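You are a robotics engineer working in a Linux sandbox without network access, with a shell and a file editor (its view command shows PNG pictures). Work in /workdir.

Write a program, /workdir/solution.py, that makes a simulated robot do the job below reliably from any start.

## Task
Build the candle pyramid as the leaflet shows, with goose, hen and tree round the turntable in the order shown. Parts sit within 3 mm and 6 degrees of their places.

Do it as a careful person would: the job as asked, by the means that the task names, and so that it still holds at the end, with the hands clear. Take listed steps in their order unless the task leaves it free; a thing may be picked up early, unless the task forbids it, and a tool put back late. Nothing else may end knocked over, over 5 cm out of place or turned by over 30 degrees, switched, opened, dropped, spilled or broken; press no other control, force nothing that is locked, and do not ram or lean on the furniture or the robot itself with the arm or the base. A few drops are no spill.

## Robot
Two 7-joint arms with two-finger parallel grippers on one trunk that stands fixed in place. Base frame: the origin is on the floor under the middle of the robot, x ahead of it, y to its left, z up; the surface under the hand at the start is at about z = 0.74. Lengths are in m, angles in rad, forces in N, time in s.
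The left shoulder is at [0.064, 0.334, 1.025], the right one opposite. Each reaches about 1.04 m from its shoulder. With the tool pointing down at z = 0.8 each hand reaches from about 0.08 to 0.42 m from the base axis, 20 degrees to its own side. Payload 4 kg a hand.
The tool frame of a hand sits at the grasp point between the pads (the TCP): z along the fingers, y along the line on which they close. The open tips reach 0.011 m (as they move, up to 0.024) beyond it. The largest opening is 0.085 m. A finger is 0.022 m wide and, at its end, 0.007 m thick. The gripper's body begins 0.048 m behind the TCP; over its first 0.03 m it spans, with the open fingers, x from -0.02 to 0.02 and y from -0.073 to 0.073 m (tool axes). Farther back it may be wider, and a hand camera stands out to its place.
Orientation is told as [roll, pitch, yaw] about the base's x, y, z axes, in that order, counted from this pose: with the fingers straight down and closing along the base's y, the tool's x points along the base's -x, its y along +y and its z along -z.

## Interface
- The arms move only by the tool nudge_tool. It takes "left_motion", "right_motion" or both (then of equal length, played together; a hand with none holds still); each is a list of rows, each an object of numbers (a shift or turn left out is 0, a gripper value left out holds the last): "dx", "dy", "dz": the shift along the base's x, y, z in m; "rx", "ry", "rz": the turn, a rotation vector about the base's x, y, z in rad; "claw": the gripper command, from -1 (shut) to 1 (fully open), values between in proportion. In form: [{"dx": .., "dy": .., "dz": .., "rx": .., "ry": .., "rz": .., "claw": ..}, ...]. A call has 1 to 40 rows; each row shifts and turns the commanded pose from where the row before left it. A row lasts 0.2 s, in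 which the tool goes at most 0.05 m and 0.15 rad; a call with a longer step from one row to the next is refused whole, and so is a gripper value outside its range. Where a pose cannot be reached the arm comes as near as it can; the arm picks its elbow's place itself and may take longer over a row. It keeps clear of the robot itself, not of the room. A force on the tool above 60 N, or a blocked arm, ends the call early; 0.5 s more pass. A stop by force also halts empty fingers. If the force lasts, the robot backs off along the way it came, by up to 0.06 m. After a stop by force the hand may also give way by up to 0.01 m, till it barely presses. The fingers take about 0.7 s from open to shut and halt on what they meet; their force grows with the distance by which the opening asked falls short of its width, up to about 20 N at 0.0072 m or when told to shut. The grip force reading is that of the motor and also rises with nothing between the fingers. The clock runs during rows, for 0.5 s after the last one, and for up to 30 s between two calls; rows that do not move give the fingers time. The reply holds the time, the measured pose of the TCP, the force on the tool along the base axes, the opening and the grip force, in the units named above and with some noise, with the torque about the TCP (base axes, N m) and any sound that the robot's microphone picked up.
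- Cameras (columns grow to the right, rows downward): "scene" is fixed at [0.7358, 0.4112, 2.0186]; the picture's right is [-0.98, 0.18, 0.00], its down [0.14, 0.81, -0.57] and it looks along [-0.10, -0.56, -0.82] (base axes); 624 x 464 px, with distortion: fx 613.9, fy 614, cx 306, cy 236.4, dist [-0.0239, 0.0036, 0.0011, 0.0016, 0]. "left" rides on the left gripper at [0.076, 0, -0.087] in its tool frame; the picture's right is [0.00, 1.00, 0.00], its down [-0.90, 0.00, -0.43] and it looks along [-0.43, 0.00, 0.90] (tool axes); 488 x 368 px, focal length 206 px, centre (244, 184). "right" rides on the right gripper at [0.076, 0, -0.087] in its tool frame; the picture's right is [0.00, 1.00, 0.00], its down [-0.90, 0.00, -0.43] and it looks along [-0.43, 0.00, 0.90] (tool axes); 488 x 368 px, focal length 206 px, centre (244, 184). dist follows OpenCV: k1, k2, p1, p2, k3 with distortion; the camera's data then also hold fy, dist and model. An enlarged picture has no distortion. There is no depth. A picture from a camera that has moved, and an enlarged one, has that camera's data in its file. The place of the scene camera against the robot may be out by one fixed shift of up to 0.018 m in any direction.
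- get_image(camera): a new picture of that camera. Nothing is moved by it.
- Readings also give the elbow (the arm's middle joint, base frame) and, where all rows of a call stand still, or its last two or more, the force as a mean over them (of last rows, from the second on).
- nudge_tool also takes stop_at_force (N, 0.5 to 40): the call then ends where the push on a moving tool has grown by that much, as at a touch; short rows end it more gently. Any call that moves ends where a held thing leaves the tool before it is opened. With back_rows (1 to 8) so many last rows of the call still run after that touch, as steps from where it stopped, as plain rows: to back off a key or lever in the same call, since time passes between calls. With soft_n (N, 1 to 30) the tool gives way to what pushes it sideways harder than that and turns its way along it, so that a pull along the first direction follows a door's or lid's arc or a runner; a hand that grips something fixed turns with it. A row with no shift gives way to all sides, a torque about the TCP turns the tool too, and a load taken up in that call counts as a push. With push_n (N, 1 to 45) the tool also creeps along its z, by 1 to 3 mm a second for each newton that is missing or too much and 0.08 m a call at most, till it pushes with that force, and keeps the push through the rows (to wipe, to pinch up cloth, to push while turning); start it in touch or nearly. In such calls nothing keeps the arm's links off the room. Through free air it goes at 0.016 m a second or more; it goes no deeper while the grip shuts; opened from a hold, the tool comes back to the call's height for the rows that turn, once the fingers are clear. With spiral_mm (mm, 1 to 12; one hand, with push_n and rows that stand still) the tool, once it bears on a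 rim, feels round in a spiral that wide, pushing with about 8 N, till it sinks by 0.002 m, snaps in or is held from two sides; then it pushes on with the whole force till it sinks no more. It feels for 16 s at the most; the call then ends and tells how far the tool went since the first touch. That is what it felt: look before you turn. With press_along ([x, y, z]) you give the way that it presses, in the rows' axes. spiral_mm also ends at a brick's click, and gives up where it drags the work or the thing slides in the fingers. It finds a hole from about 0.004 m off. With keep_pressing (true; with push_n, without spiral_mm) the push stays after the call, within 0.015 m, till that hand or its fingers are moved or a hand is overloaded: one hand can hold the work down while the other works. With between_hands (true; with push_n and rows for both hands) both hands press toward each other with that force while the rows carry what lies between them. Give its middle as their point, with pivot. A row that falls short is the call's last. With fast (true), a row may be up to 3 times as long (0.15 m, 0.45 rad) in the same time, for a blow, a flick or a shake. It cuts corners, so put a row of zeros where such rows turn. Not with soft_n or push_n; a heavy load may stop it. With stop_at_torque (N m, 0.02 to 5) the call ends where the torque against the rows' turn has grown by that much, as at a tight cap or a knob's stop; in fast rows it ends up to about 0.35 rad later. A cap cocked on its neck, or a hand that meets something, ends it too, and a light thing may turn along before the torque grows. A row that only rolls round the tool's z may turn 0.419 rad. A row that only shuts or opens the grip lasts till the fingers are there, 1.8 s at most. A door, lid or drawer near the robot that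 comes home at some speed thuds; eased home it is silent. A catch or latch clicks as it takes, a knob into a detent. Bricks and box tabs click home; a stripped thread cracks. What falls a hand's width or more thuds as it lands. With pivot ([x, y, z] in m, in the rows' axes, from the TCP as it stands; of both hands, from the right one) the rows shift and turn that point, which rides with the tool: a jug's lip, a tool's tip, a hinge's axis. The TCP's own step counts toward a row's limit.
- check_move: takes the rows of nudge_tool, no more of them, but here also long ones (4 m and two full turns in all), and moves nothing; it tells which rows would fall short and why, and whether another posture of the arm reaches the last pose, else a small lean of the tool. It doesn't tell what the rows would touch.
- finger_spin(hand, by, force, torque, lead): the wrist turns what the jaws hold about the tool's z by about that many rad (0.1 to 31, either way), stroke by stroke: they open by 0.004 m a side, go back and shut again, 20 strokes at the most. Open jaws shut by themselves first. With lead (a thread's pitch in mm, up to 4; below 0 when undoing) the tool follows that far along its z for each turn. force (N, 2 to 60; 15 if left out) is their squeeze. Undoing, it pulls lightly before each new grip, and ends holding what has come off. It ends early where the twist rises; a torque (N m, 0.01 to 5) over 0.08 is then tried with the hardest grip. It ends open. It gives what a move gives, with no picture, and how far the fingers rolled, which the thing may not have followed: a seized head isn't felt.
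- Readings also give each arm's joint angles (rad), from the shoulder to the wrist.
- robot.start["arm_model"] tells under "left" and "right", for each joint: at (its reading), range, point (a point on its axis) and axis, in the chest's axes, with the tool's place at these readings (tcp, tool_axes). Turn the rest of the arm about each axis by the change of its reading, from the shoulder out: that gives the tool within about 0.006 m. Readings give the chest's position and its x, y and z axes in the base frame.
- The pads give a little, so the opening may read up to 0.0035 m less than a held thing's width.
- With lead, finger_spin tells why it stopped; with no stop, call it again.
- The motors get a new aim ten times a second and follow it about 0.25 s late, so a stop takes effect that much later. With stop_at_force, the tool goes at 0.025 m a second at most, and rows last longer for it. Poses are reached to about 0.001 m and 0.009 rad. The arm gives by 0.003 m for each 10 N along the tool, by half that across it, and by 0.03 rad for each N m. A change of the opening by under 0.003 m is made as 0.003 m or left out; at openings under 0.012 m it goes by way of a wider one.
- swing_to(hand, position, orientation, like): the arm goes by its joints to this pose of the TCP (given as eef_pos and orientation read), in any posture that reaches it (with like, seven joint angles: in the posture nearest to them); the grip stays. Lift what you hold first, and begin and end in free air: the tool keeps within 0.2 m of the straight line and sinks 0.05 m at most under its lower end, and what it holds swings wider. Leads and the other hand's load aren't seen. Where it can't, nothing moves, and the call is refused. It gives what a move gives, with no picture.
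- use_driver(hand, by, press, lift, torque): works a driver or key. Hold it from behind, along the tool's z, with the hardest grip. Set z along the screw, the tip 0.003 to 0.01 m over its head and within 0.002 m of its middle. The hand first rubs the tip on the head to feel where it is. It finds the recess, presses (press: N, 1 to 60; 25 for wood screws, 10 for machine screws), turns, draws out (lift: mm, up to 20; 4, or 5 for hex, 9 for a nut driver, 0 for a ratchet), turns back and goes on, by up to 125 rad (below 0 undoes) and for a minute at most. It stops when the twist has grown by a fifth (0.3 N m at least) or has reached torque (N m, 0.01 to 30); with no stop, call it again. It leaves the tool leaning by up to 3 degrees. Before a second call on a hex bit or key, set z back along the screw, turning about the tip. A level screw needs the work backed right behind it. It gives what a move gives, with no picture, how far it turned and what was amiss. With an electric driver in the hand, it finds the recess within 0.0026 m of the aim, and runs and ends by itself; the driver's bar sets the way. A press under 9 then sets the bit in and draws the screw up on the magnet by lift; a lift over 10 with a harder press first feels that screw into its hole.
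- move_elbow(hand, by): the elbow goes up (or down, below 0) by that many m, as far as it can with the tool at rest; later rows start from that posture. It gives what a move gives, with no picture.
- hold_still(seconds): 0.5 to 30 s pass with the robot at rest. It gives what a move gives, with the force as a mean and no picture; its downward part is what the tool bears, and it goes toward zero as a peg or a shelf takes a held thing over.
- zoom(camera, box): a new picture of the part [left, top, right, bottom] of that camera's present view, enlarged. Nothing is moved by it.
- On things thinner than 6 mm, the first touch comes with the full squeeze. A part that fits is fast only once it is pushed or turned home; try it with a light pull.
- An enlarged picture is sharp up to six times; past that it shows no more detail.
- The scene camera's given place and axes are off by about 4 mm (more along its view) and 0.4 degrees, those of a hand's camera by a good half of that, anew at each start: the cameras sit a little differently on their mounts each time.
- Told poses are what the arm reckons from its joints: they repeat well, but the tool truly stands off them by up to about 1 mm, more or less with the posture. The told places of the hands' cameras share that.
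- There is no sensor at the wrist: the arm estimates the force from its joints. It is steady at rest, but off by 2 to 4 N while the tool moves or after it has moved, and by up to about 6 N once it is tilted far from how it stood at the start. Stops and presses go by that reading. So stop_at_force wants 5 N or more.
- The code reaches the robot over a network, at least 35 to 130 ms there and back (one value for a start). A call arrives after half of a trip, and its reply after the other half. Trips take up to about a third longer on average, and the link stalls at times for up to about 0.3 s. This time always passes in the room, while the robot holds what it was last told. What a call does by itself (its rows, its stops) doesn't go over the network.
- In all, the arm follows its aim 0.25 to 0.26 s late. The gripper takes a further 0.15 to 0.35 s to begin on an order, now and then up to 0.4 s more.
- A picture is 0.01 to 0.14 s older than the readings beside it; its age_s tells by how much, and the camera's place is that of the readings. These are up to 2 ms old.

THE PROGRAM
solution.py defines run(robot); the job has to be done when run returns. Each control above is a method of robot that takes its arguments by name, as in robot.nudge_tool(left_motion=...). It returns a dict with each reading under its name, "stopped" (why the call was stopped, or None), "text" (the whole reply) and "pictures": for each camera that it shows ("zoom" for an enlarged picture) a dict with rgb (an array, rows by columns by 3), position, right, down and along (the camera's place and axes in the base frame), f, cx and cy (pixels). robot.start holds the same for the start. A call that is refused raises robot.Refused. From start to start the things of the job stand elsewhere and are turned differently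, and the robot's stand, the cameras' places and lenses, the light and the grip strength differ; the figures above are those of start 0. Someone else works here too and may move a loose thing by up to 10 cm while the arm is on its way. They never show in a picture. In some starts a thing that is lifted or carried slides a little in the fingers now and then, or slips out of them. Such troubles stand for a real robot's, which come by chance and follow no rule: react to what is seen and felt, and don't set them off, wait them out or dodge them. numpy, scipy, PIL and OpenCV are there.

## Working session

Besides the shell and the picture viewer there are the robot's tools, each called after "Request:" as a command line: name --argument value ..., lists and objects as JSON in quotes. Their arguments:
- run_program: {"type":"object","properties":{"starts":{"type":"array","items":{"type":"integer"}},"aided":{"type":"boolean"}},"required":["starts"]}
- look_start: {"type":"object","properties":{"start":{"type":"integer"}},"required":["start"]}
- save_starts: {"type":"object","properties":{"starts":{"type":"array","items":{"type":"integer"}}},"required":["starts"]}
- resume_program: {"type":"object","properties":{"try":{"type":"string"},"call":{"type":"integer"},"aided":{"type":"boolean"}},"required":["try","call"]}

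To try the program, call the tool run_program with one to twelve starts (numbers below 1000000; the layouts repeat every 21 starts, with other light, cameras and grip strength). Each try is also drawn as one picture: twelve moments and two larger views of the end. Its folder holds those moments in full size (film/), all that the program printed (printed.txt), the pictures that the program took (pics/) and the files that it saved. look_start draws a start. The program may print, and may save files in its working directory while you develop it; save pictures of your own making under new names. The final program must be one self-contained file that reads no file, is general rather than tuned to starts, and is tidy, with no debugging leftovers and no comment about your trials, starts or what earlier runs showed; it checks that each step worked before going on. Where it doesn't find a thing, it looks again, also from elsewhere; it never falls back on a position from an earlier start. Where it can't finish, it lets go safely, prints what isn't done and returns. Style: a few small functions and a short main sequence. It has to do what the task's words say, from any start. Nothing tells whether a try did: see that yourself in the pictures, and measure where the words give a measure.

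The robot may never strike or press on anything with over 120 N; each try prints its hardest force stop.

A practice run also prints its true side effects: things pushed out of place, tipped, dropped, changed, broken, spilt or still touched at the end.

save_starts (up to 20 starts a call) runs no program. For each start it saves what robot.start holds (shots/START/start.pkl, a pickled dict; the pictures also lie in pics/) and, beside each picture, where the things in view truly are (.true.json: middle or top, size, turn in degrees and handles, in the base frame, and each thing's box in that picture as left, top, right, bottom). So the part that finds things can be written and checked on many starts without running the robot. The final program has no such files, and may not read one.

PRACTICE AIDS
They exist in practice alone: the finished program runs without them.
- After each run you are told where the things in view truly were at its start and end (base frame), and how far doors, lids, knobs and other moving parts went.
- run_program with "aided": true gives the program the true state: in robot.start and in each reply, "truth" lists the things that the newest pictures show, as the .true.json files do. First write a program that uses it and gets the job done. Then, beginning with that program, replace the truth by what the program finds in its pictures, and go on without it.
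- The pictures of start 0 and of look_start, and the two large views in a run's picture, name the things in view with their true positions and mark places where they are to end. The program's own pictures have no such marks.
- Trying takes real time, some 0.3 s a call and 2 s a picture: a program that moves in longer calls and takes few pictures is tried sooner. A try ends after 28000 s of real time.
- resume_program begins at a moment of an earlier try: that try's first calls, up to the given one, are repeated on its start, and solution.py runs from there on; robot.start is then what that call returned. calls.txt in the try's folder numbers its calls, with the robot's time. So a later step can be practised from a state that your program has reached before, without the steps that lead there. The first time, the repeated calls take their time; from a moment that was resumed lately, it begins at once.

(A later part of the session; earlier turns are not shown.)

View /workdir/tmp/a.png

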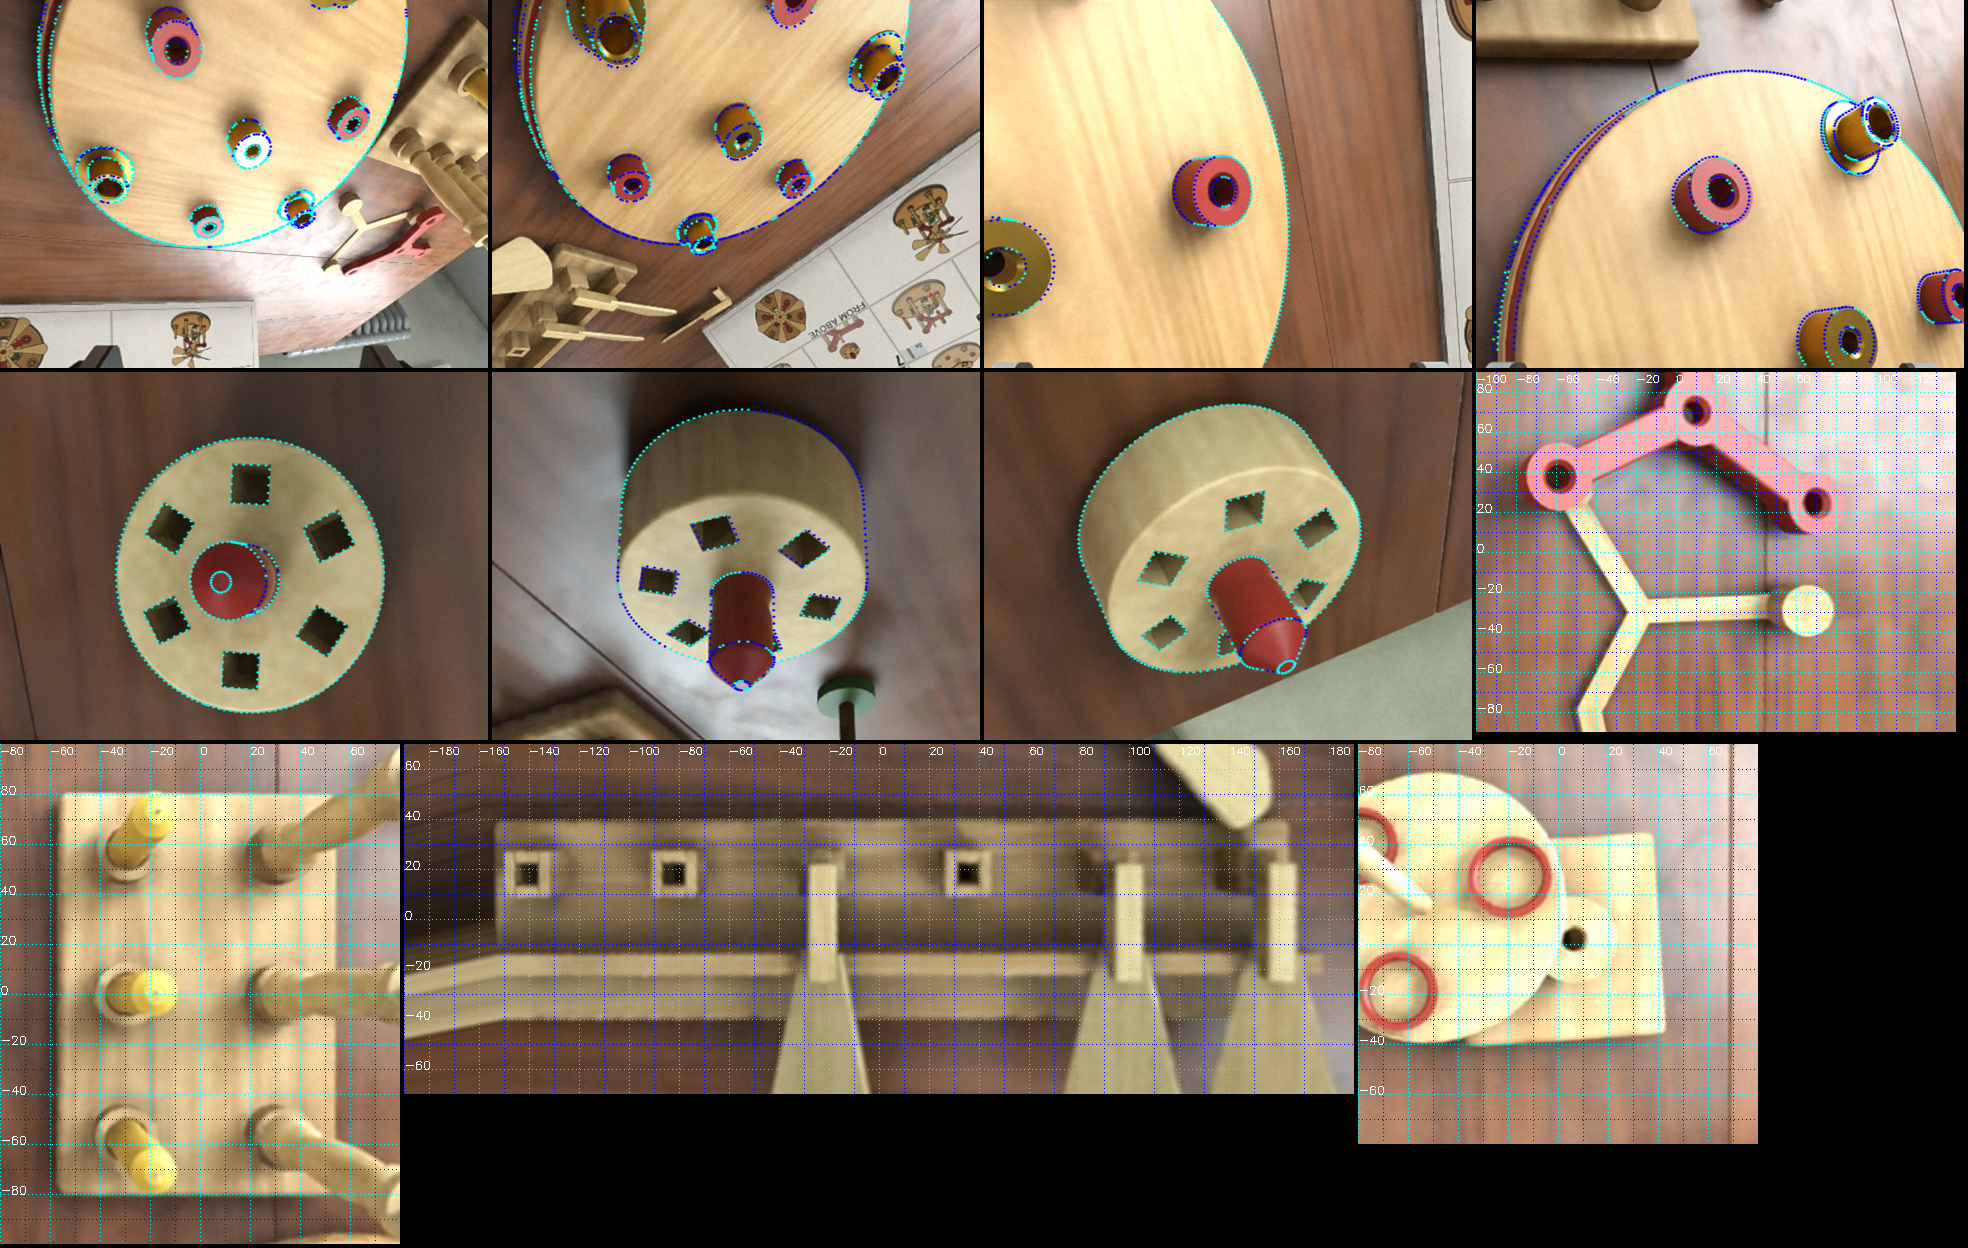

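```bash
cd /workdir; ls; ls src dev runs; wc -l src/*.py dev/*.py
```

```text
__pycache__
dev
kin_probe.py
pics
runs
shots
solution.py
src
start0
tmp
tools.py
dev:
__pycache__
explore1.py
explore2.py
k0.py
lib.py
logs.py
m0.py
m1.py
show.py
t1.py
t2.py
t3.py
t4.py
t5.py
tune.py

runs:
002_start1
003_start9
004_start9
005_start9
006_start0
006_start1
006_start2
006_start3
006_start4
006_start5
007_start2
008_start2

src:
a_math.py
b_solid.py
c_shapes.py
d_view.py
e_fit.py
g_arm.py
h_path.py
j_rig.py
   71 src/a_math.py
  124 src/b_solid.py
   89 src/c_shapes.py
  106 src/d_view.py
   90 src/e_fit.py
  135 src/g_arm.py
   78 src/h_path.py
  111 src/j_rig.py
   39 dev/explore1.py
   46 dev/explore2.py
   71 dev/k0.py
   27 dev/lib.py
   25 dev/logs.py
   18 dev/m0.py
   53 dev/m1.py
    9 dev/show.py
   21 dev/t1.py
   37 dev/t2.py
   21 dev/t3.py
    3 dev/t4.py
   22 dev/t5.py
   68 dev/tune.py
 1264 total
```

```bash
cd /workdir; cat src/a_math.py src/b_solid.py src/c_shapes.py
```

```text
import functools
import itertools

import cv2
import numpy as np
from scipy.sparse.csgraph import dijkstra
from scipy.spatial import ConvexHull, cKDTree
from scipy.spatial.transform import Rotation

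MM, DEG = 1e-3, np.pi / 180
X, Y, Z = np.eye(3)

TABLE = 0.74                                        # rough height of the table's top
PIXEL_ORIGIN = 0.5                                  # told centres count from the first pixel's corner
EDGE_FLOOR = 0.012                                  # weakest step of log colour that counts as an edge
VIEW_SLIP = np.repeat([0.4 * MM, 0.03 * DEG], 3)    # how far a camera's pose may be out from view to view
TRAVEL_ROOM = 0.02                                  # room kept round the arm and its load on the way


# ---------------------------------------------------------------- rigid motions

def norm(v):
    return np.linalg.norm(v, axis=-1)


def unit(v):
    return np.asarray(v, float) / np.maximum(norm(v), 1e-12)[..., None]


def pose(at=(0, 0, 0), turn=(0, 0, 0), axes=None):
    """4 x 4 poses from places and either rotation vectors or axes; takes stacks as well."""
    if axes is None:
        turn = np.array(turn, float)
        axes = Rotation.from_rotvec(turn.reshape(-1, 3)).as_matrix().reshape(turn.shape + (3,))
    T = np.zeros(np.broadcast_shapes(np.shape(at)[:-1], np.shape(axes)[:-2]) + (4, 4))
    T[..., :3, :3], T[..., :3, 3], T[..., 3, 3] = axes, at, 1
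    return T


def yawed(angle):
    return pose(turn=np.multiply.outer(angle, Z))


def inv(T):
    back = np.swapaxes(T[..., :3, :3], -1, -2)
    return pose(-(back @ T[..., :3, 3:])[..., 0], axes=back)


def apply(T, points):
    return points @ np.swapaxes(T[..., :3, :3], -1, -2) + T[..., None, :3, 3]


def gap(A, B):
    """Shift and rotation vector, in base axes, that take pose A to pose B."""
    R = B[..., :3, :3] @ np.swapaxes(A[..., :3, :3], -1, -2)
    turn = Rotation.from_matrix(R.reshape(-1, 3, 3)).as_rotvec().reshape(R.shape[:-1])
    return np.concatenate([B[..., :3, 3] - A[..., :3, 3], turn], -1)


def moved(T, step):
    """Pose T after a shift and a turn about its own origin, both in base axes."""
    return pose(T[..., :3, 3] + step[..., :3], axes=pose(turn=step[..., 3:])[..., :3, :3] @ T[..., :3, :3])


def polar(radius, degrees, z=0):
    a = np.asarray(degrees) * DEG
    return np.stack(np.broadcast_arrays(radius * np.cos(a), radius * np.sin(a), z), -1)


def grid(*axes):
    return np.stack(np.meshgrid(*axes, indexing="ij"), -1).reshape(-1, len(axes)).astype(float)


# ---------------------------------------------------------------- solids (drawn in mm, kept in m)

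WOOD, RED, GREEN, YELLOW, WHITE, OTHER = range(6)


class Solid:
    """A convex piece with its faces, points along its edges and points on its skin."""

    def __init__(self, corners, colour=WOOD, spacing=2.5):
        hull = ConvexHull(np.asarray(corners, float) * MM)
        points, normals = hull.points, hull.equations[:, :3]
        self.colour, self.corners = colour, points[hull.vertices]
        self.planes = np.unique(hull.equations.round(7), axis=0)
        self.middle = (points.min(0) + points.max(0)) / 2
        self.radius = norm(points - self.middle).max()
        a, k = np.nonzero(hull.neighbors > np.arange(len(normals))[:, None])
        b = hull.neighbors[a, k]
        bend = (normals[a] * normals[b]).sum(1)
        a, b, k, bend = (v[bend < 0.99999] for v in (a, b, k, bend))
        ends = [points[hull.simplices[a, (k + j) % 3]] for j in (1, 2)]
        self.edges = edge_points(*ends, normals[a], normals[b], bend < np.cos(35 * DEG))
        self.skin = skin_points(points[hull.simplices], normals, spacing * MM)


def edge_points(start, end, left, right, sharp):
    """Rows of place, direction, both face normals, sharpness and length, about every 2 mm."""
    count = np.ceil(norm(end - start) / (2 * MM)).astype(int)
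    i = np.repeat(np.arange(len(count)), count)
    along = (np.arange(len(i)) - (np.cumsum(count) - count)[i] + 0.5) / count[i]
    run = (end - start)[i]
    return np.c_[start[i] + run * along[:, None], unit(run), left[i], right[i], sharp[i], norm(run) / count[i]]


def skin_points(triangles, normals, spacing):
    """Rows of place and normal, spread evenly over the triangles."""
    rng = np.random.default_rng(0)
    area = norm(np.cross(triangles[:, 1] - triangles[:, 0], triangles[:, 2] - triangles[:, 0])) / 2
    i = rng.choice(len(area), int(8 * area.sum() / spacing ** 2) + 8, p=area / area.sum())
    points = (rng.dirichlet([1, 1, 1], len(i))[..., None] * triangles[i]).sum(1)
    keep = np.unique(np.round(points / spacing), axis=0, return_index=True)[1]
    return np.c_[points, normals[i]][keep]


def lathe(profile, colour=WOOD, at=(0, 0, 0), sides=24, spacing=2.5):
    """Convex pieces of a turned shape; the profile lists (radius, height) from the bottom up."""
    pieces, run = [], list(profile[:2])
    for point in list(profile[2:]) + [None]:
        (r0, z0), (r1, z1) = run[-2:]
        if point is None or (r1 - r0) * (point[1] - z1) < (z1 - z0) * (point[0] - r1) - 1e-9:
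            if run[-1][1] > run[0][1]:
                rings = [polar(r, np.arange(sides) * 360 / sides, z) for r, z in run]
                pieces.append(Solid(np.vstack(rings) + at, colour, spacing))
            run = run[-1:]
        run.append(point)
    return pieces


def block(xs, ys, zs, colour=WOOD, bevel=0.0, place=np.eye(4), spacing=2.5):
    """A box between these bounds, its edges rounded by bevel."""
    low, high = np.array([xs, ys, zs], float).T
    signs = grid(*[(-1, 1)] * 3)
    rounding = unit(np.r_[np.eye(3), list(itertools.permutations([0, 1, 3 ** 0.5]))]) * bevel
    corners = (low + high) / 2 + signs[:, None] * ((high - low) / 2 - bevel + rounding)
    return [Solid(apply(place, corners.reshape(-1, 3)), colour, spacing)]


def egg(middle, radii, colour, pitch=0):
    ball = np.vstack([polar(np.cos(a), np.arange(0, 360, 22.5), np.sin(a)) for a in np.arange(-90, 91, 22.5) * DEG])
    return [Solid(apply(pose(middle, Y * pitch * DEG), ball * radii), colour)]


def taper(start, end, radii, colour):
    way = unit(np.subtract(end, start))
    across = np.array([Y, np.cross(way, Y), way])
    rings = [polar(r, np.arange(0, 360, 30)) @ across + at for r, at in zip(radii, (start, end))]
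    return [Solid(np.vstack(rings), colour)]


def rim(corners, facing=1):
    """The edge of a hole in a face that looks up (or down)."""
    start = np.asarray(corners, float) * MM
    normals = np.tile(facing * Z, (len(start), 1))
    return edge_points(start, np.roll(start, 1, 0), normals, normals, np.ones(len(start)))


def round_rim(radius, z, at=(0, 0, 0), facing=1):
    return rim(polar(radius, np.arange(0, 360, 15), z) + at, facing)


class Shape:
    """Convex solids and hole rims that make one rigid thing."""

    def __init__(self, solids, rims=()):
        self.solids = solids
        self.corners = np.vstack([s.corners for s in solids])
        self.middle = (self.corners.min(0) + self.corners.max(0)) / 2
        self.radius = norm(self.corners - self.middle).max()
        edges = np.vstack([s.edges for s in solids] + list(rims))
        self.edges = edges[~self.contains(edges[:, :3])]
        skin = np.vstack([np.c_[s.skin, np.full(len(s.skin), s.colour)] for s in solids])
        self.skin = skin[~self.contains(skin[:, :3] + 0.2 * MM * skin[:, 3:6])]

    def contains(self, points):
        inside = np.zeros(len(points), bool)
        for s in self.solids:
            near = np.nonzero(norm(points - s.middle) < s.radius)[0]
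            inside[near] |= (points[near] @ s.planes[:, :3].T + s.planes[:, 3]).max(1) < -0.05 * MM
        return inside

    def hides(self, points, eye):
        """Which points, given like the eye in the shape's own frame, lie behind it."""
        hidden = np.zeros(len(points), bool)
        reach, rays = norm(points - eye), unit(points - eye)
        for s in self.solids:
            nearest = eye + rays * np.clip(rays @ (s.middle - eye), 0, reach)[:, None]
            i = np.nonzero((norm(nearest - s.middle) < s.radius) & ~hidden)[0]
            if len(i):
                slope = rays[i] @ s.planes[:, :3].T + 1e-12
                cut = -(s.planes[:, :3] @ eye + s.planes[:, 3] + 0.1 * MM) / slope
                enter = np.where(slope < 0, cut, 0).max(1)
                hidden[i] = np.maximum(enter, 0) < np.minimum(np.where(slope > 0, cut, 9).min(1), reach[i])
        return hidden


# ---------------------------------------------------------------- the kit (z up, origin under the middle)

THIRDS = (90, 210, 330)
SIXTHS = range(0, 360, 60)


def rounded(radius, top, bevel):
    a = np.arange(0, 91, 30) * DEG
    return list(zip(radius - bevel + bevel * np.cos(a), top - bevel + bevel * np.sin(a)))


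def base_shape():
    solids = lathe([(118, 0), (118, 10)] + rounded(116.5, 30, 2), sides=64, spacing=4)
    solids += lathe([(13.1, 30), (13.1, 46)], OTHER)
    rims = [round_rim(5.3, 46)]
    for a in THIRDS:
        socket, cup = polar(76, a), polar(96, a + 180)
        solids += lathe([(12.2, 30), (12.2, 43.5)], RED, socket)
        solids += lathe([(17.5, 30), (17.5, 31), (11, 31), (11, 48)], OTHER, cup)
        rims += [round_rim(6.8, 43.5, socket), round_rim(8.6, 48, cup)]
    return Shape(solids, rims)


def turntable_shape(R=52, z0=16, z1=22, rs=4, rr=34, ro=14.5, ri=12, zr=26):
    solids = lathe([(2.5, 0), (rs, 1.5), (rs, z0)]) + lathe([(R, z0), (R, z1)], sides=48)
    solids += lathe([(rs, z1), (rs, 162.5), (rs - 1.3, 164)])
    for a in THIRDS:
        solids += lathe([(ro, z1), (ro, zr)], RED, polar(rr, a))
    return Shape(solids, [round_rim(ri, zr, polar(rr, a)) for a in THIRDS])


def column_shape():
    return Shape(lathe([(3.7, 0), (5, 1.4), (5, 12), (9.5, 12), (9.5, 17), (6.3, 22), (8.2, 27.5), (6.1, 36), (7.2, 50),
                        (7.7, 64), (7.4, 80), (6.4, 96), (8.2, 102), (6.3, 107), (9.5, 112), (9.5, 117.5), (5, 117.5),
                        (5, 129.6), (3.7, 131)]))


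def candle_shape():
    return Shape(lathe([(6, 0), (7, 1), (7, 71), (3.4, 75)], YELLOW))


def yoke_shape(R=76, rb=13, h=12, w=7.5, rc=13, hh=7, hc=6):
    solids, holes = lathe([(rc, 0), (rc, h)], RED), [(hc, (0, 0, 0))]
    for a in THIRDS:
        solids += lathe([(rb, 0), (rb, h)], RED, polar(R, a))
        solids += block((0, R), (-w, w), (0.1, h - 0.1), RED, 1.5, yawed(a * DEG))
        holes.append((hh, polar(R, a)))
    return Shape(solids, [round_rim(r, z, at, way) for r, at in holes for z, way in ((h, 1), (0, -1))])


def hub_shape(R=31, z0=0, h=28, rh=21, a=4.3, rk=7.9, zk=48, rt=2, zt=54):
    square = np.array([[rh - a, -a, h], [rh + a, -a, h], [rh + a, a, h], [rh - a, a, h]])
    solids = lathe([(R, z0)] + rounded(R, h, 1), sides=48) + lathe([(rk, h), (rk, zk), (rt, zt)], RED)
    return Shape(solids, [rim(apply(yawed(k * DEG), square)) for k in SIXTHS])


def vane_shape(x0=-4.5, x1=37.5, w=5, h=10, p=3.75, L=18, xr=27.5, wr=7.8, xa=92.5, wa=22.7, xb=99, wb=21.2,
               xc=103.5, wc=12.4, xt=106.5, t=1.25, roll=35, zb=5):
    outline = [(xr, wr), (xa, wa), (xb, wb), (xc, wc), (xt, 3)]
    blade = np.array([(x, k * y, j * t) for x, y in outline for k in (1, -1) for j in (1, -1)])
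    return Shape(block((x0, x1), (-w, w), (0, h), bevel=1) + block((-p, p), (-p, p), (-L, 1), bevel=0.5)
                 + [Solid(apply(pose((0, 0, zb), X * roll * DEG), blade))])


def foot():
    return lathe([(11, 0), (11, 7)], GREEN)


def goose_shape():
    return Shape(foot() + lathe([(2.5, 7), (2.5, 14)], OTHER) + egg((0, 0, 22), (14, 8.5, 9), WHITE)
                 + taper((8, 0, 25), (11, 0, 44), (4, 3), WHITE) + egg((11, 0, 45.5), (4.5, 4.5, 4.5), WHITE)
                 + taper((-9, 0, 24), (-17, 0, 29), (5, 1), WHITE) + taper((14, 0, 45.5), (21, 0, 45), (2, 0.6), OTHER))


def hen_shape():
    return Shape(foot() + lathe([(2.5, 7), (2.5, 14)], OTHER) + egg((0, 0, 21), (14, 8.5, 9), RED)
                 + taper((8, 0, 24), (11, 0, 33), (4, 3), RED) + egg((11, 0, 34), (4.2, 4.2, 4.2), RED)
                 + taper((-9, 0, 23), (-17, 0, 30), (5, 1), OTHER) + taper((14, 0, 34), (19, 0, 34), (1.8, 0.6), OTHER))


def tree_shape():
    return Shape(foot() + lathe([(3, 7), (3, 25)], OTHER) + egg((0, 0, 37), (13.5, 13.5, 13.5), GREEN))


SHAPES = {"base": base_shape(), "turntable": turntable_shape(), "column": column_shape(), "candle": candle_shape(),
          "yoke": yoke_shape(), "hub": hub_shape(), "vane": vane_shape(), "goose": goose_shape(), "hen": hen_shape(),
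          "tree": tree_shape()}
```

```bash
cd /workdir; cat src/d_view.py src/e_fit.py
```

```text
# ---------------------------------------------------------------- pictures

class Camera:
    """A camera with the correction to its told pose, as far as that is known."""

    def __init__(self, name, shift, turn):
        self.name, self.fix = name, np.eye(4)
        self.spread = np.repeat([shift, turn], 3)


class View:
    """One picture, with its camera's pose and the robot's own parts that stand in it."""

    def __init__(self, picture, camera, screens=()):
        self.rgb, self.camera, self.screens = picture["rgb"], camera, list(screens)
        axes = np.array([picture[k] for k in ("right", "down", "along")]).T
        self.told = pose(picture["position"], axes=Rotation.from_matrix(axes).as_matrix())
        self.f, self.centre = picture["f"], np.array([picture["cx"], picture["cy"]]) - PIXEL_ORIGIN
        self.size = np.array(self.rgb.shape[1::-1])
        self.slip, self.cache = np.eye(4), {}

    @property
    def T(self):
        return self.slip @ self.told @ self.camera.fix

    def project(self, points):
        T = self.T
        local = (points - T[:3, 3]) @ T[:3, :3]
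        depth = np.maximum(local[..., 2], 1e-3)
        return local[..., :2] / depth[..., None] * self.f + self.centre, depth

    def shows(self, pixels, border=2):
        return ((pixels > border) & (pixels < self.size - 1 - border)).all(-1)

    def smooth(self, sigma):
        """Log colour, blurred by about sigma pixels."""
        level = max(0, round(2 * np.log2(sigma / 0.8)))
        if level not in self.cache:
            image = cv2.GaussianBlur(self.rgb.astype(np.float32), (0, 0), 0.8 * 2 ** (level / 2))
            self.cache[level] = np.log(image + 90)
        return self.cache[level]


def sample(image, pixels):
    flat = np.asarray(pixels, np.float32).reshape(-1, 2)
    padded = np.zeros(((len(flat) + 511) // 512 * 512, 2), np.float32)
    padded[:len(flat)] = flat
    values = cv2.remap(image, padded.reshape(-1, 512, 2), None, cv2.INTER_LINEAR, borderMode=cv2.BORDER_REPLICATE)
    return values.reshape((-1,) + image.shape[2:])[:len(flat)].reshape(pixels.shape[:-1] + image.shape[2:])


def unhidden(view, points, things):
    """Which points the picture shows, with these things and the robot's parts in the way."""
    seen = view.shows(view.project(points)[0], 3)
    eye = view.T[:3, 3]
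    for shape, T in [(t.shape, t.T) for t in things] + view.screens:
        i = np.nonzero(seen)[0]
        back = inv(T)
        local, origin = apply(back, points[i]), apply(back, eye[None])[0]
        rays = unit(local - origin)
        nearest = origin + rays * np.clip(rays @ (shape.middle - origin), 0, norm(local - origin))[:, None]
        near = norm(nearest - shape.middle) < shape.radius
        if near.any():
            seen[i[near]] = ~shape.hides(local[near], origin)
    return seen


def contour(thing, view, others=(), count=300):
    """Visible points and directions of a thing's outline and sharp edges, in its own frame."""
    edges = thing.shape.edges
    to_eye = unit(apply(inv(thing.T), view.T[None, :3, 3]) - edges[:, :3])
    left, right = (edges[:, 6:9] * to_eye).sum(1), (edges[:, 9:12] * to_eye).sum(1)
    edges = edges[((left > 0) != (right > 0)) | ((edges[:, 12] > 0) & (np.maximum(left, right) > 0.1))]
    edges = edges[view.shows(view.project(apply(thing.T, edges[:, :3]))[0], 3)]
    if len(edges):
        length = np.cumsum(edges[:, 13])
        edges = edges[np.unique(np.searchsorted(length, np.linspace(0, length[-1], 2 * count, endpoint=False)))]
        edges = edges[unhidden(view, apply(thing.T, edges[:, :3]), [thing] + [t for t in others if t is not thing])]
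    return edges[:, :6]


def edge_normals(view, points, directions):
    """Pixels of edge points, the edges' normals in the picture and the pixels' change per metre."""
    pixels, depth = view.project(points)
    run = unit(view.project(points + MM * directions)[0] - pixels)
    normals = np.stack([-run[..., 1], run[..., 0]], -1)
    lean = -(normals * (pixels - view.centre)).sum(-1, keepdims=True)
    return pixels, normals, np.concatenate([normals * view.f, lean], -1) / depth[..., None] @ view.T[:3, :3].T


def find_edges(view, pixels, normals, reach):
    """Offsets and strengths of the three best colour edges within reach pixels along each normal."""
    step = max(0.7, reach / 12)
    offsets = np.arange(-14, 15) * step
    run = normals[:, ::-1] * [1, -1]
    line = pixels[:, None] + offsets[:, None] * normals[:, None]
    profile = sum(sample(view.smooth(step), line + k * step * run[:, None]) for k in (-3, -1.5, 0, 1.5, 3)) / 5
    change = profile[:, 2:] - profile[:, :-2]
    slope = np.hypot(change.mean(2), 2 * change.std(2))
    before, here, after = slope[:, :-2], slope[:, 1:-1], slope[:, 2:]
    peaks = np.where((here >= before) & (here > after) & (here > EDGE_FLOOR), here, 0)
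    where = offsets[2:-2] + step * (before - after) / (2 * np.minimum(before - 2 * here + after, -1e-9))
    best = np.argsort(-peaks / (1 + (offsets[2:-2] / reach) ** 2), 1)[:, :3]
    return np.take_along_axis(where, best, 1), np.take_along_axis(peaks, best, 1)


# ---------------------------------------------------------------- fitting shapes to pictures

class Thing:
    """A thing in the room and what is believed of its pose."""

    def __init__(self, kind, T):
        self.kind, self.shape, self.T = kind, SHAPES[kind], np.array(T)
        self.built, self.match = False, 0.0


def twist_rows(points, pull, origin):
    return np.c_[pull, np.cross(points - origin, pull)]


def fit(things, views, spreads, others=(), reach=4 * MM, calibrate=False):
    """Move the things till their edges lie on the pictures' edges, and return the poses' standard errors.

    A spread tells how far a pose may be out (three shifts, three turns, base axes). Where several
    views are given each may slip a little, and with calibrate their cameras are corrected too.
    """
    cameras = list(dict.fromkeys(v.camera for v in views)) if calibrate else []
    slipping = views if len(views) > 1 else []
    items = list(things) + cameras + slipping
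    column = {id(item): slice(6 * k, 6 * k + 6) for k, item in enumerate(items)}
    prior = np.concatenate(list(spreads) + [c.spread for c in cameras] + [VIEW_SLIP] * len(slipping)) ** -2.0
    total, information = np.zeros(len(prior)), np.diag(prior)
    for view in views:
        view.slip = np.eye(4)
    for stage in np.geomspace(reach, 0.7 * MM, 2 + max(1, int(2 * np.log2(reach / MM)))):
        rows, offsets, strengths, scales = [], [], [], []
        for thing, view in itertools.product(things, views):
            edges = contour(thing, view, list(things) + list(others), 150 if stage > 1.5 * MM else 300)
            if len(edges) < 5:
                continue
            points = apply(thing.T, edges[:, :3])
            pixels, normals, pull = edge_normals(view, points, edges[:, 3:] @ thing.T[:3, :3].T)
            span = max(3.0, stage * np.median(norm(pull)))
            J, eye = np.zeros((len(points), len(prior))), view.T
            J[:, column[id(thing)]] = twist_rows(points, pull, thing.T[:3, 3])
            if slipping:
                J[:, column[id(view)]] = -twist_rows(points, pull, eye[:3, 3])
            if calibrate:
                J[:, column[id(view.camera)]] = -twist_rows(points, pull, eye[:3, 3]) @ np.kron(np.eye(2), eye[:3, :3])
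            offset, strength = find_edges(view, pixels, normals, span)
            rows.append(J), offsets.append(offset), strengths.append(strength), scales.append(np.full(len(J), span))
        if not rows:
            break
        J, offsets, strengths, scales = map(np.concatenate, (rows, offsets, strengths, scales))
        step, information = robust_step(J, offsets, strengths, scales, prior, total)
        total += step
        for thing in things:
            thing.T = moved(thing.T, step[column[id(thing)]])
        for view in slipping:
            view.slip = moved(view.T, step[column[id(view)]]) @ inv(view.T) @ view.slip
        for camera in cameras:
            camera.fix = camera.fix @ moved(np.eye(4), step[column[id(camera)]])
    for thing in things:
        thing.match = match(thing, views, list(things) + list(others))
    for view in views:
        view.slip = np.eye(4)
    return np.sqrt(np.diag(np.linalg.inv(information)))[:6 * len(things)].reshape(-1, 6)


def robust_step(J, offsets, strengths, scales, prior, total):
    """Least squares in which each point follows its likeliest edge and strays count for little."""
    step = np.zeros(len(prior))
    trust = strengths / (strengths + 3 * EDGE_FLOOR)
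    for width in (0.6, 0.5, 0.4, 0.3, 0.25, 0.2):
        errors = (offsets - (J @ step)[:, None]) / (width * scales[:, None])
        weights = trust / (1 + errors ** 2) ** 2
        pick = np.arange(len(J)), weights.argmax(1)
        weight = weights[pick] / (2 * width * scales) ** 2
        information = (J.T * weight) @ J + np.diag(prior)
        step = np.linalg.solve(information, J.T @ (weight * offsets[pick]) - prior * total)
    return step, information


def match(thing, views, others=()):
    """The share of a thing's visible edges that the pictures bear out."""
    hits = [np.zeros(12, bool)]
    for view in views:
        edges = contour(thing, view, others)
        if len(edges):
            pixels, normals, pull = edge_normals(view, apply(thing.T, edges[:, :3]), edges[:, 3:] @ thing.T[:3, :3].T)
            slack = max(1.0, 0.35 * MM * np.median(norm(pull)))
            offsets, strengths = find_edges(view, pixels, normals, 3 * slack)
            hits.append(((abs(offsets) < slack) & (strengths > 1.5 * EDGE_FLOOR)).any(1))
    return np.concatenate(hits).mean()
```

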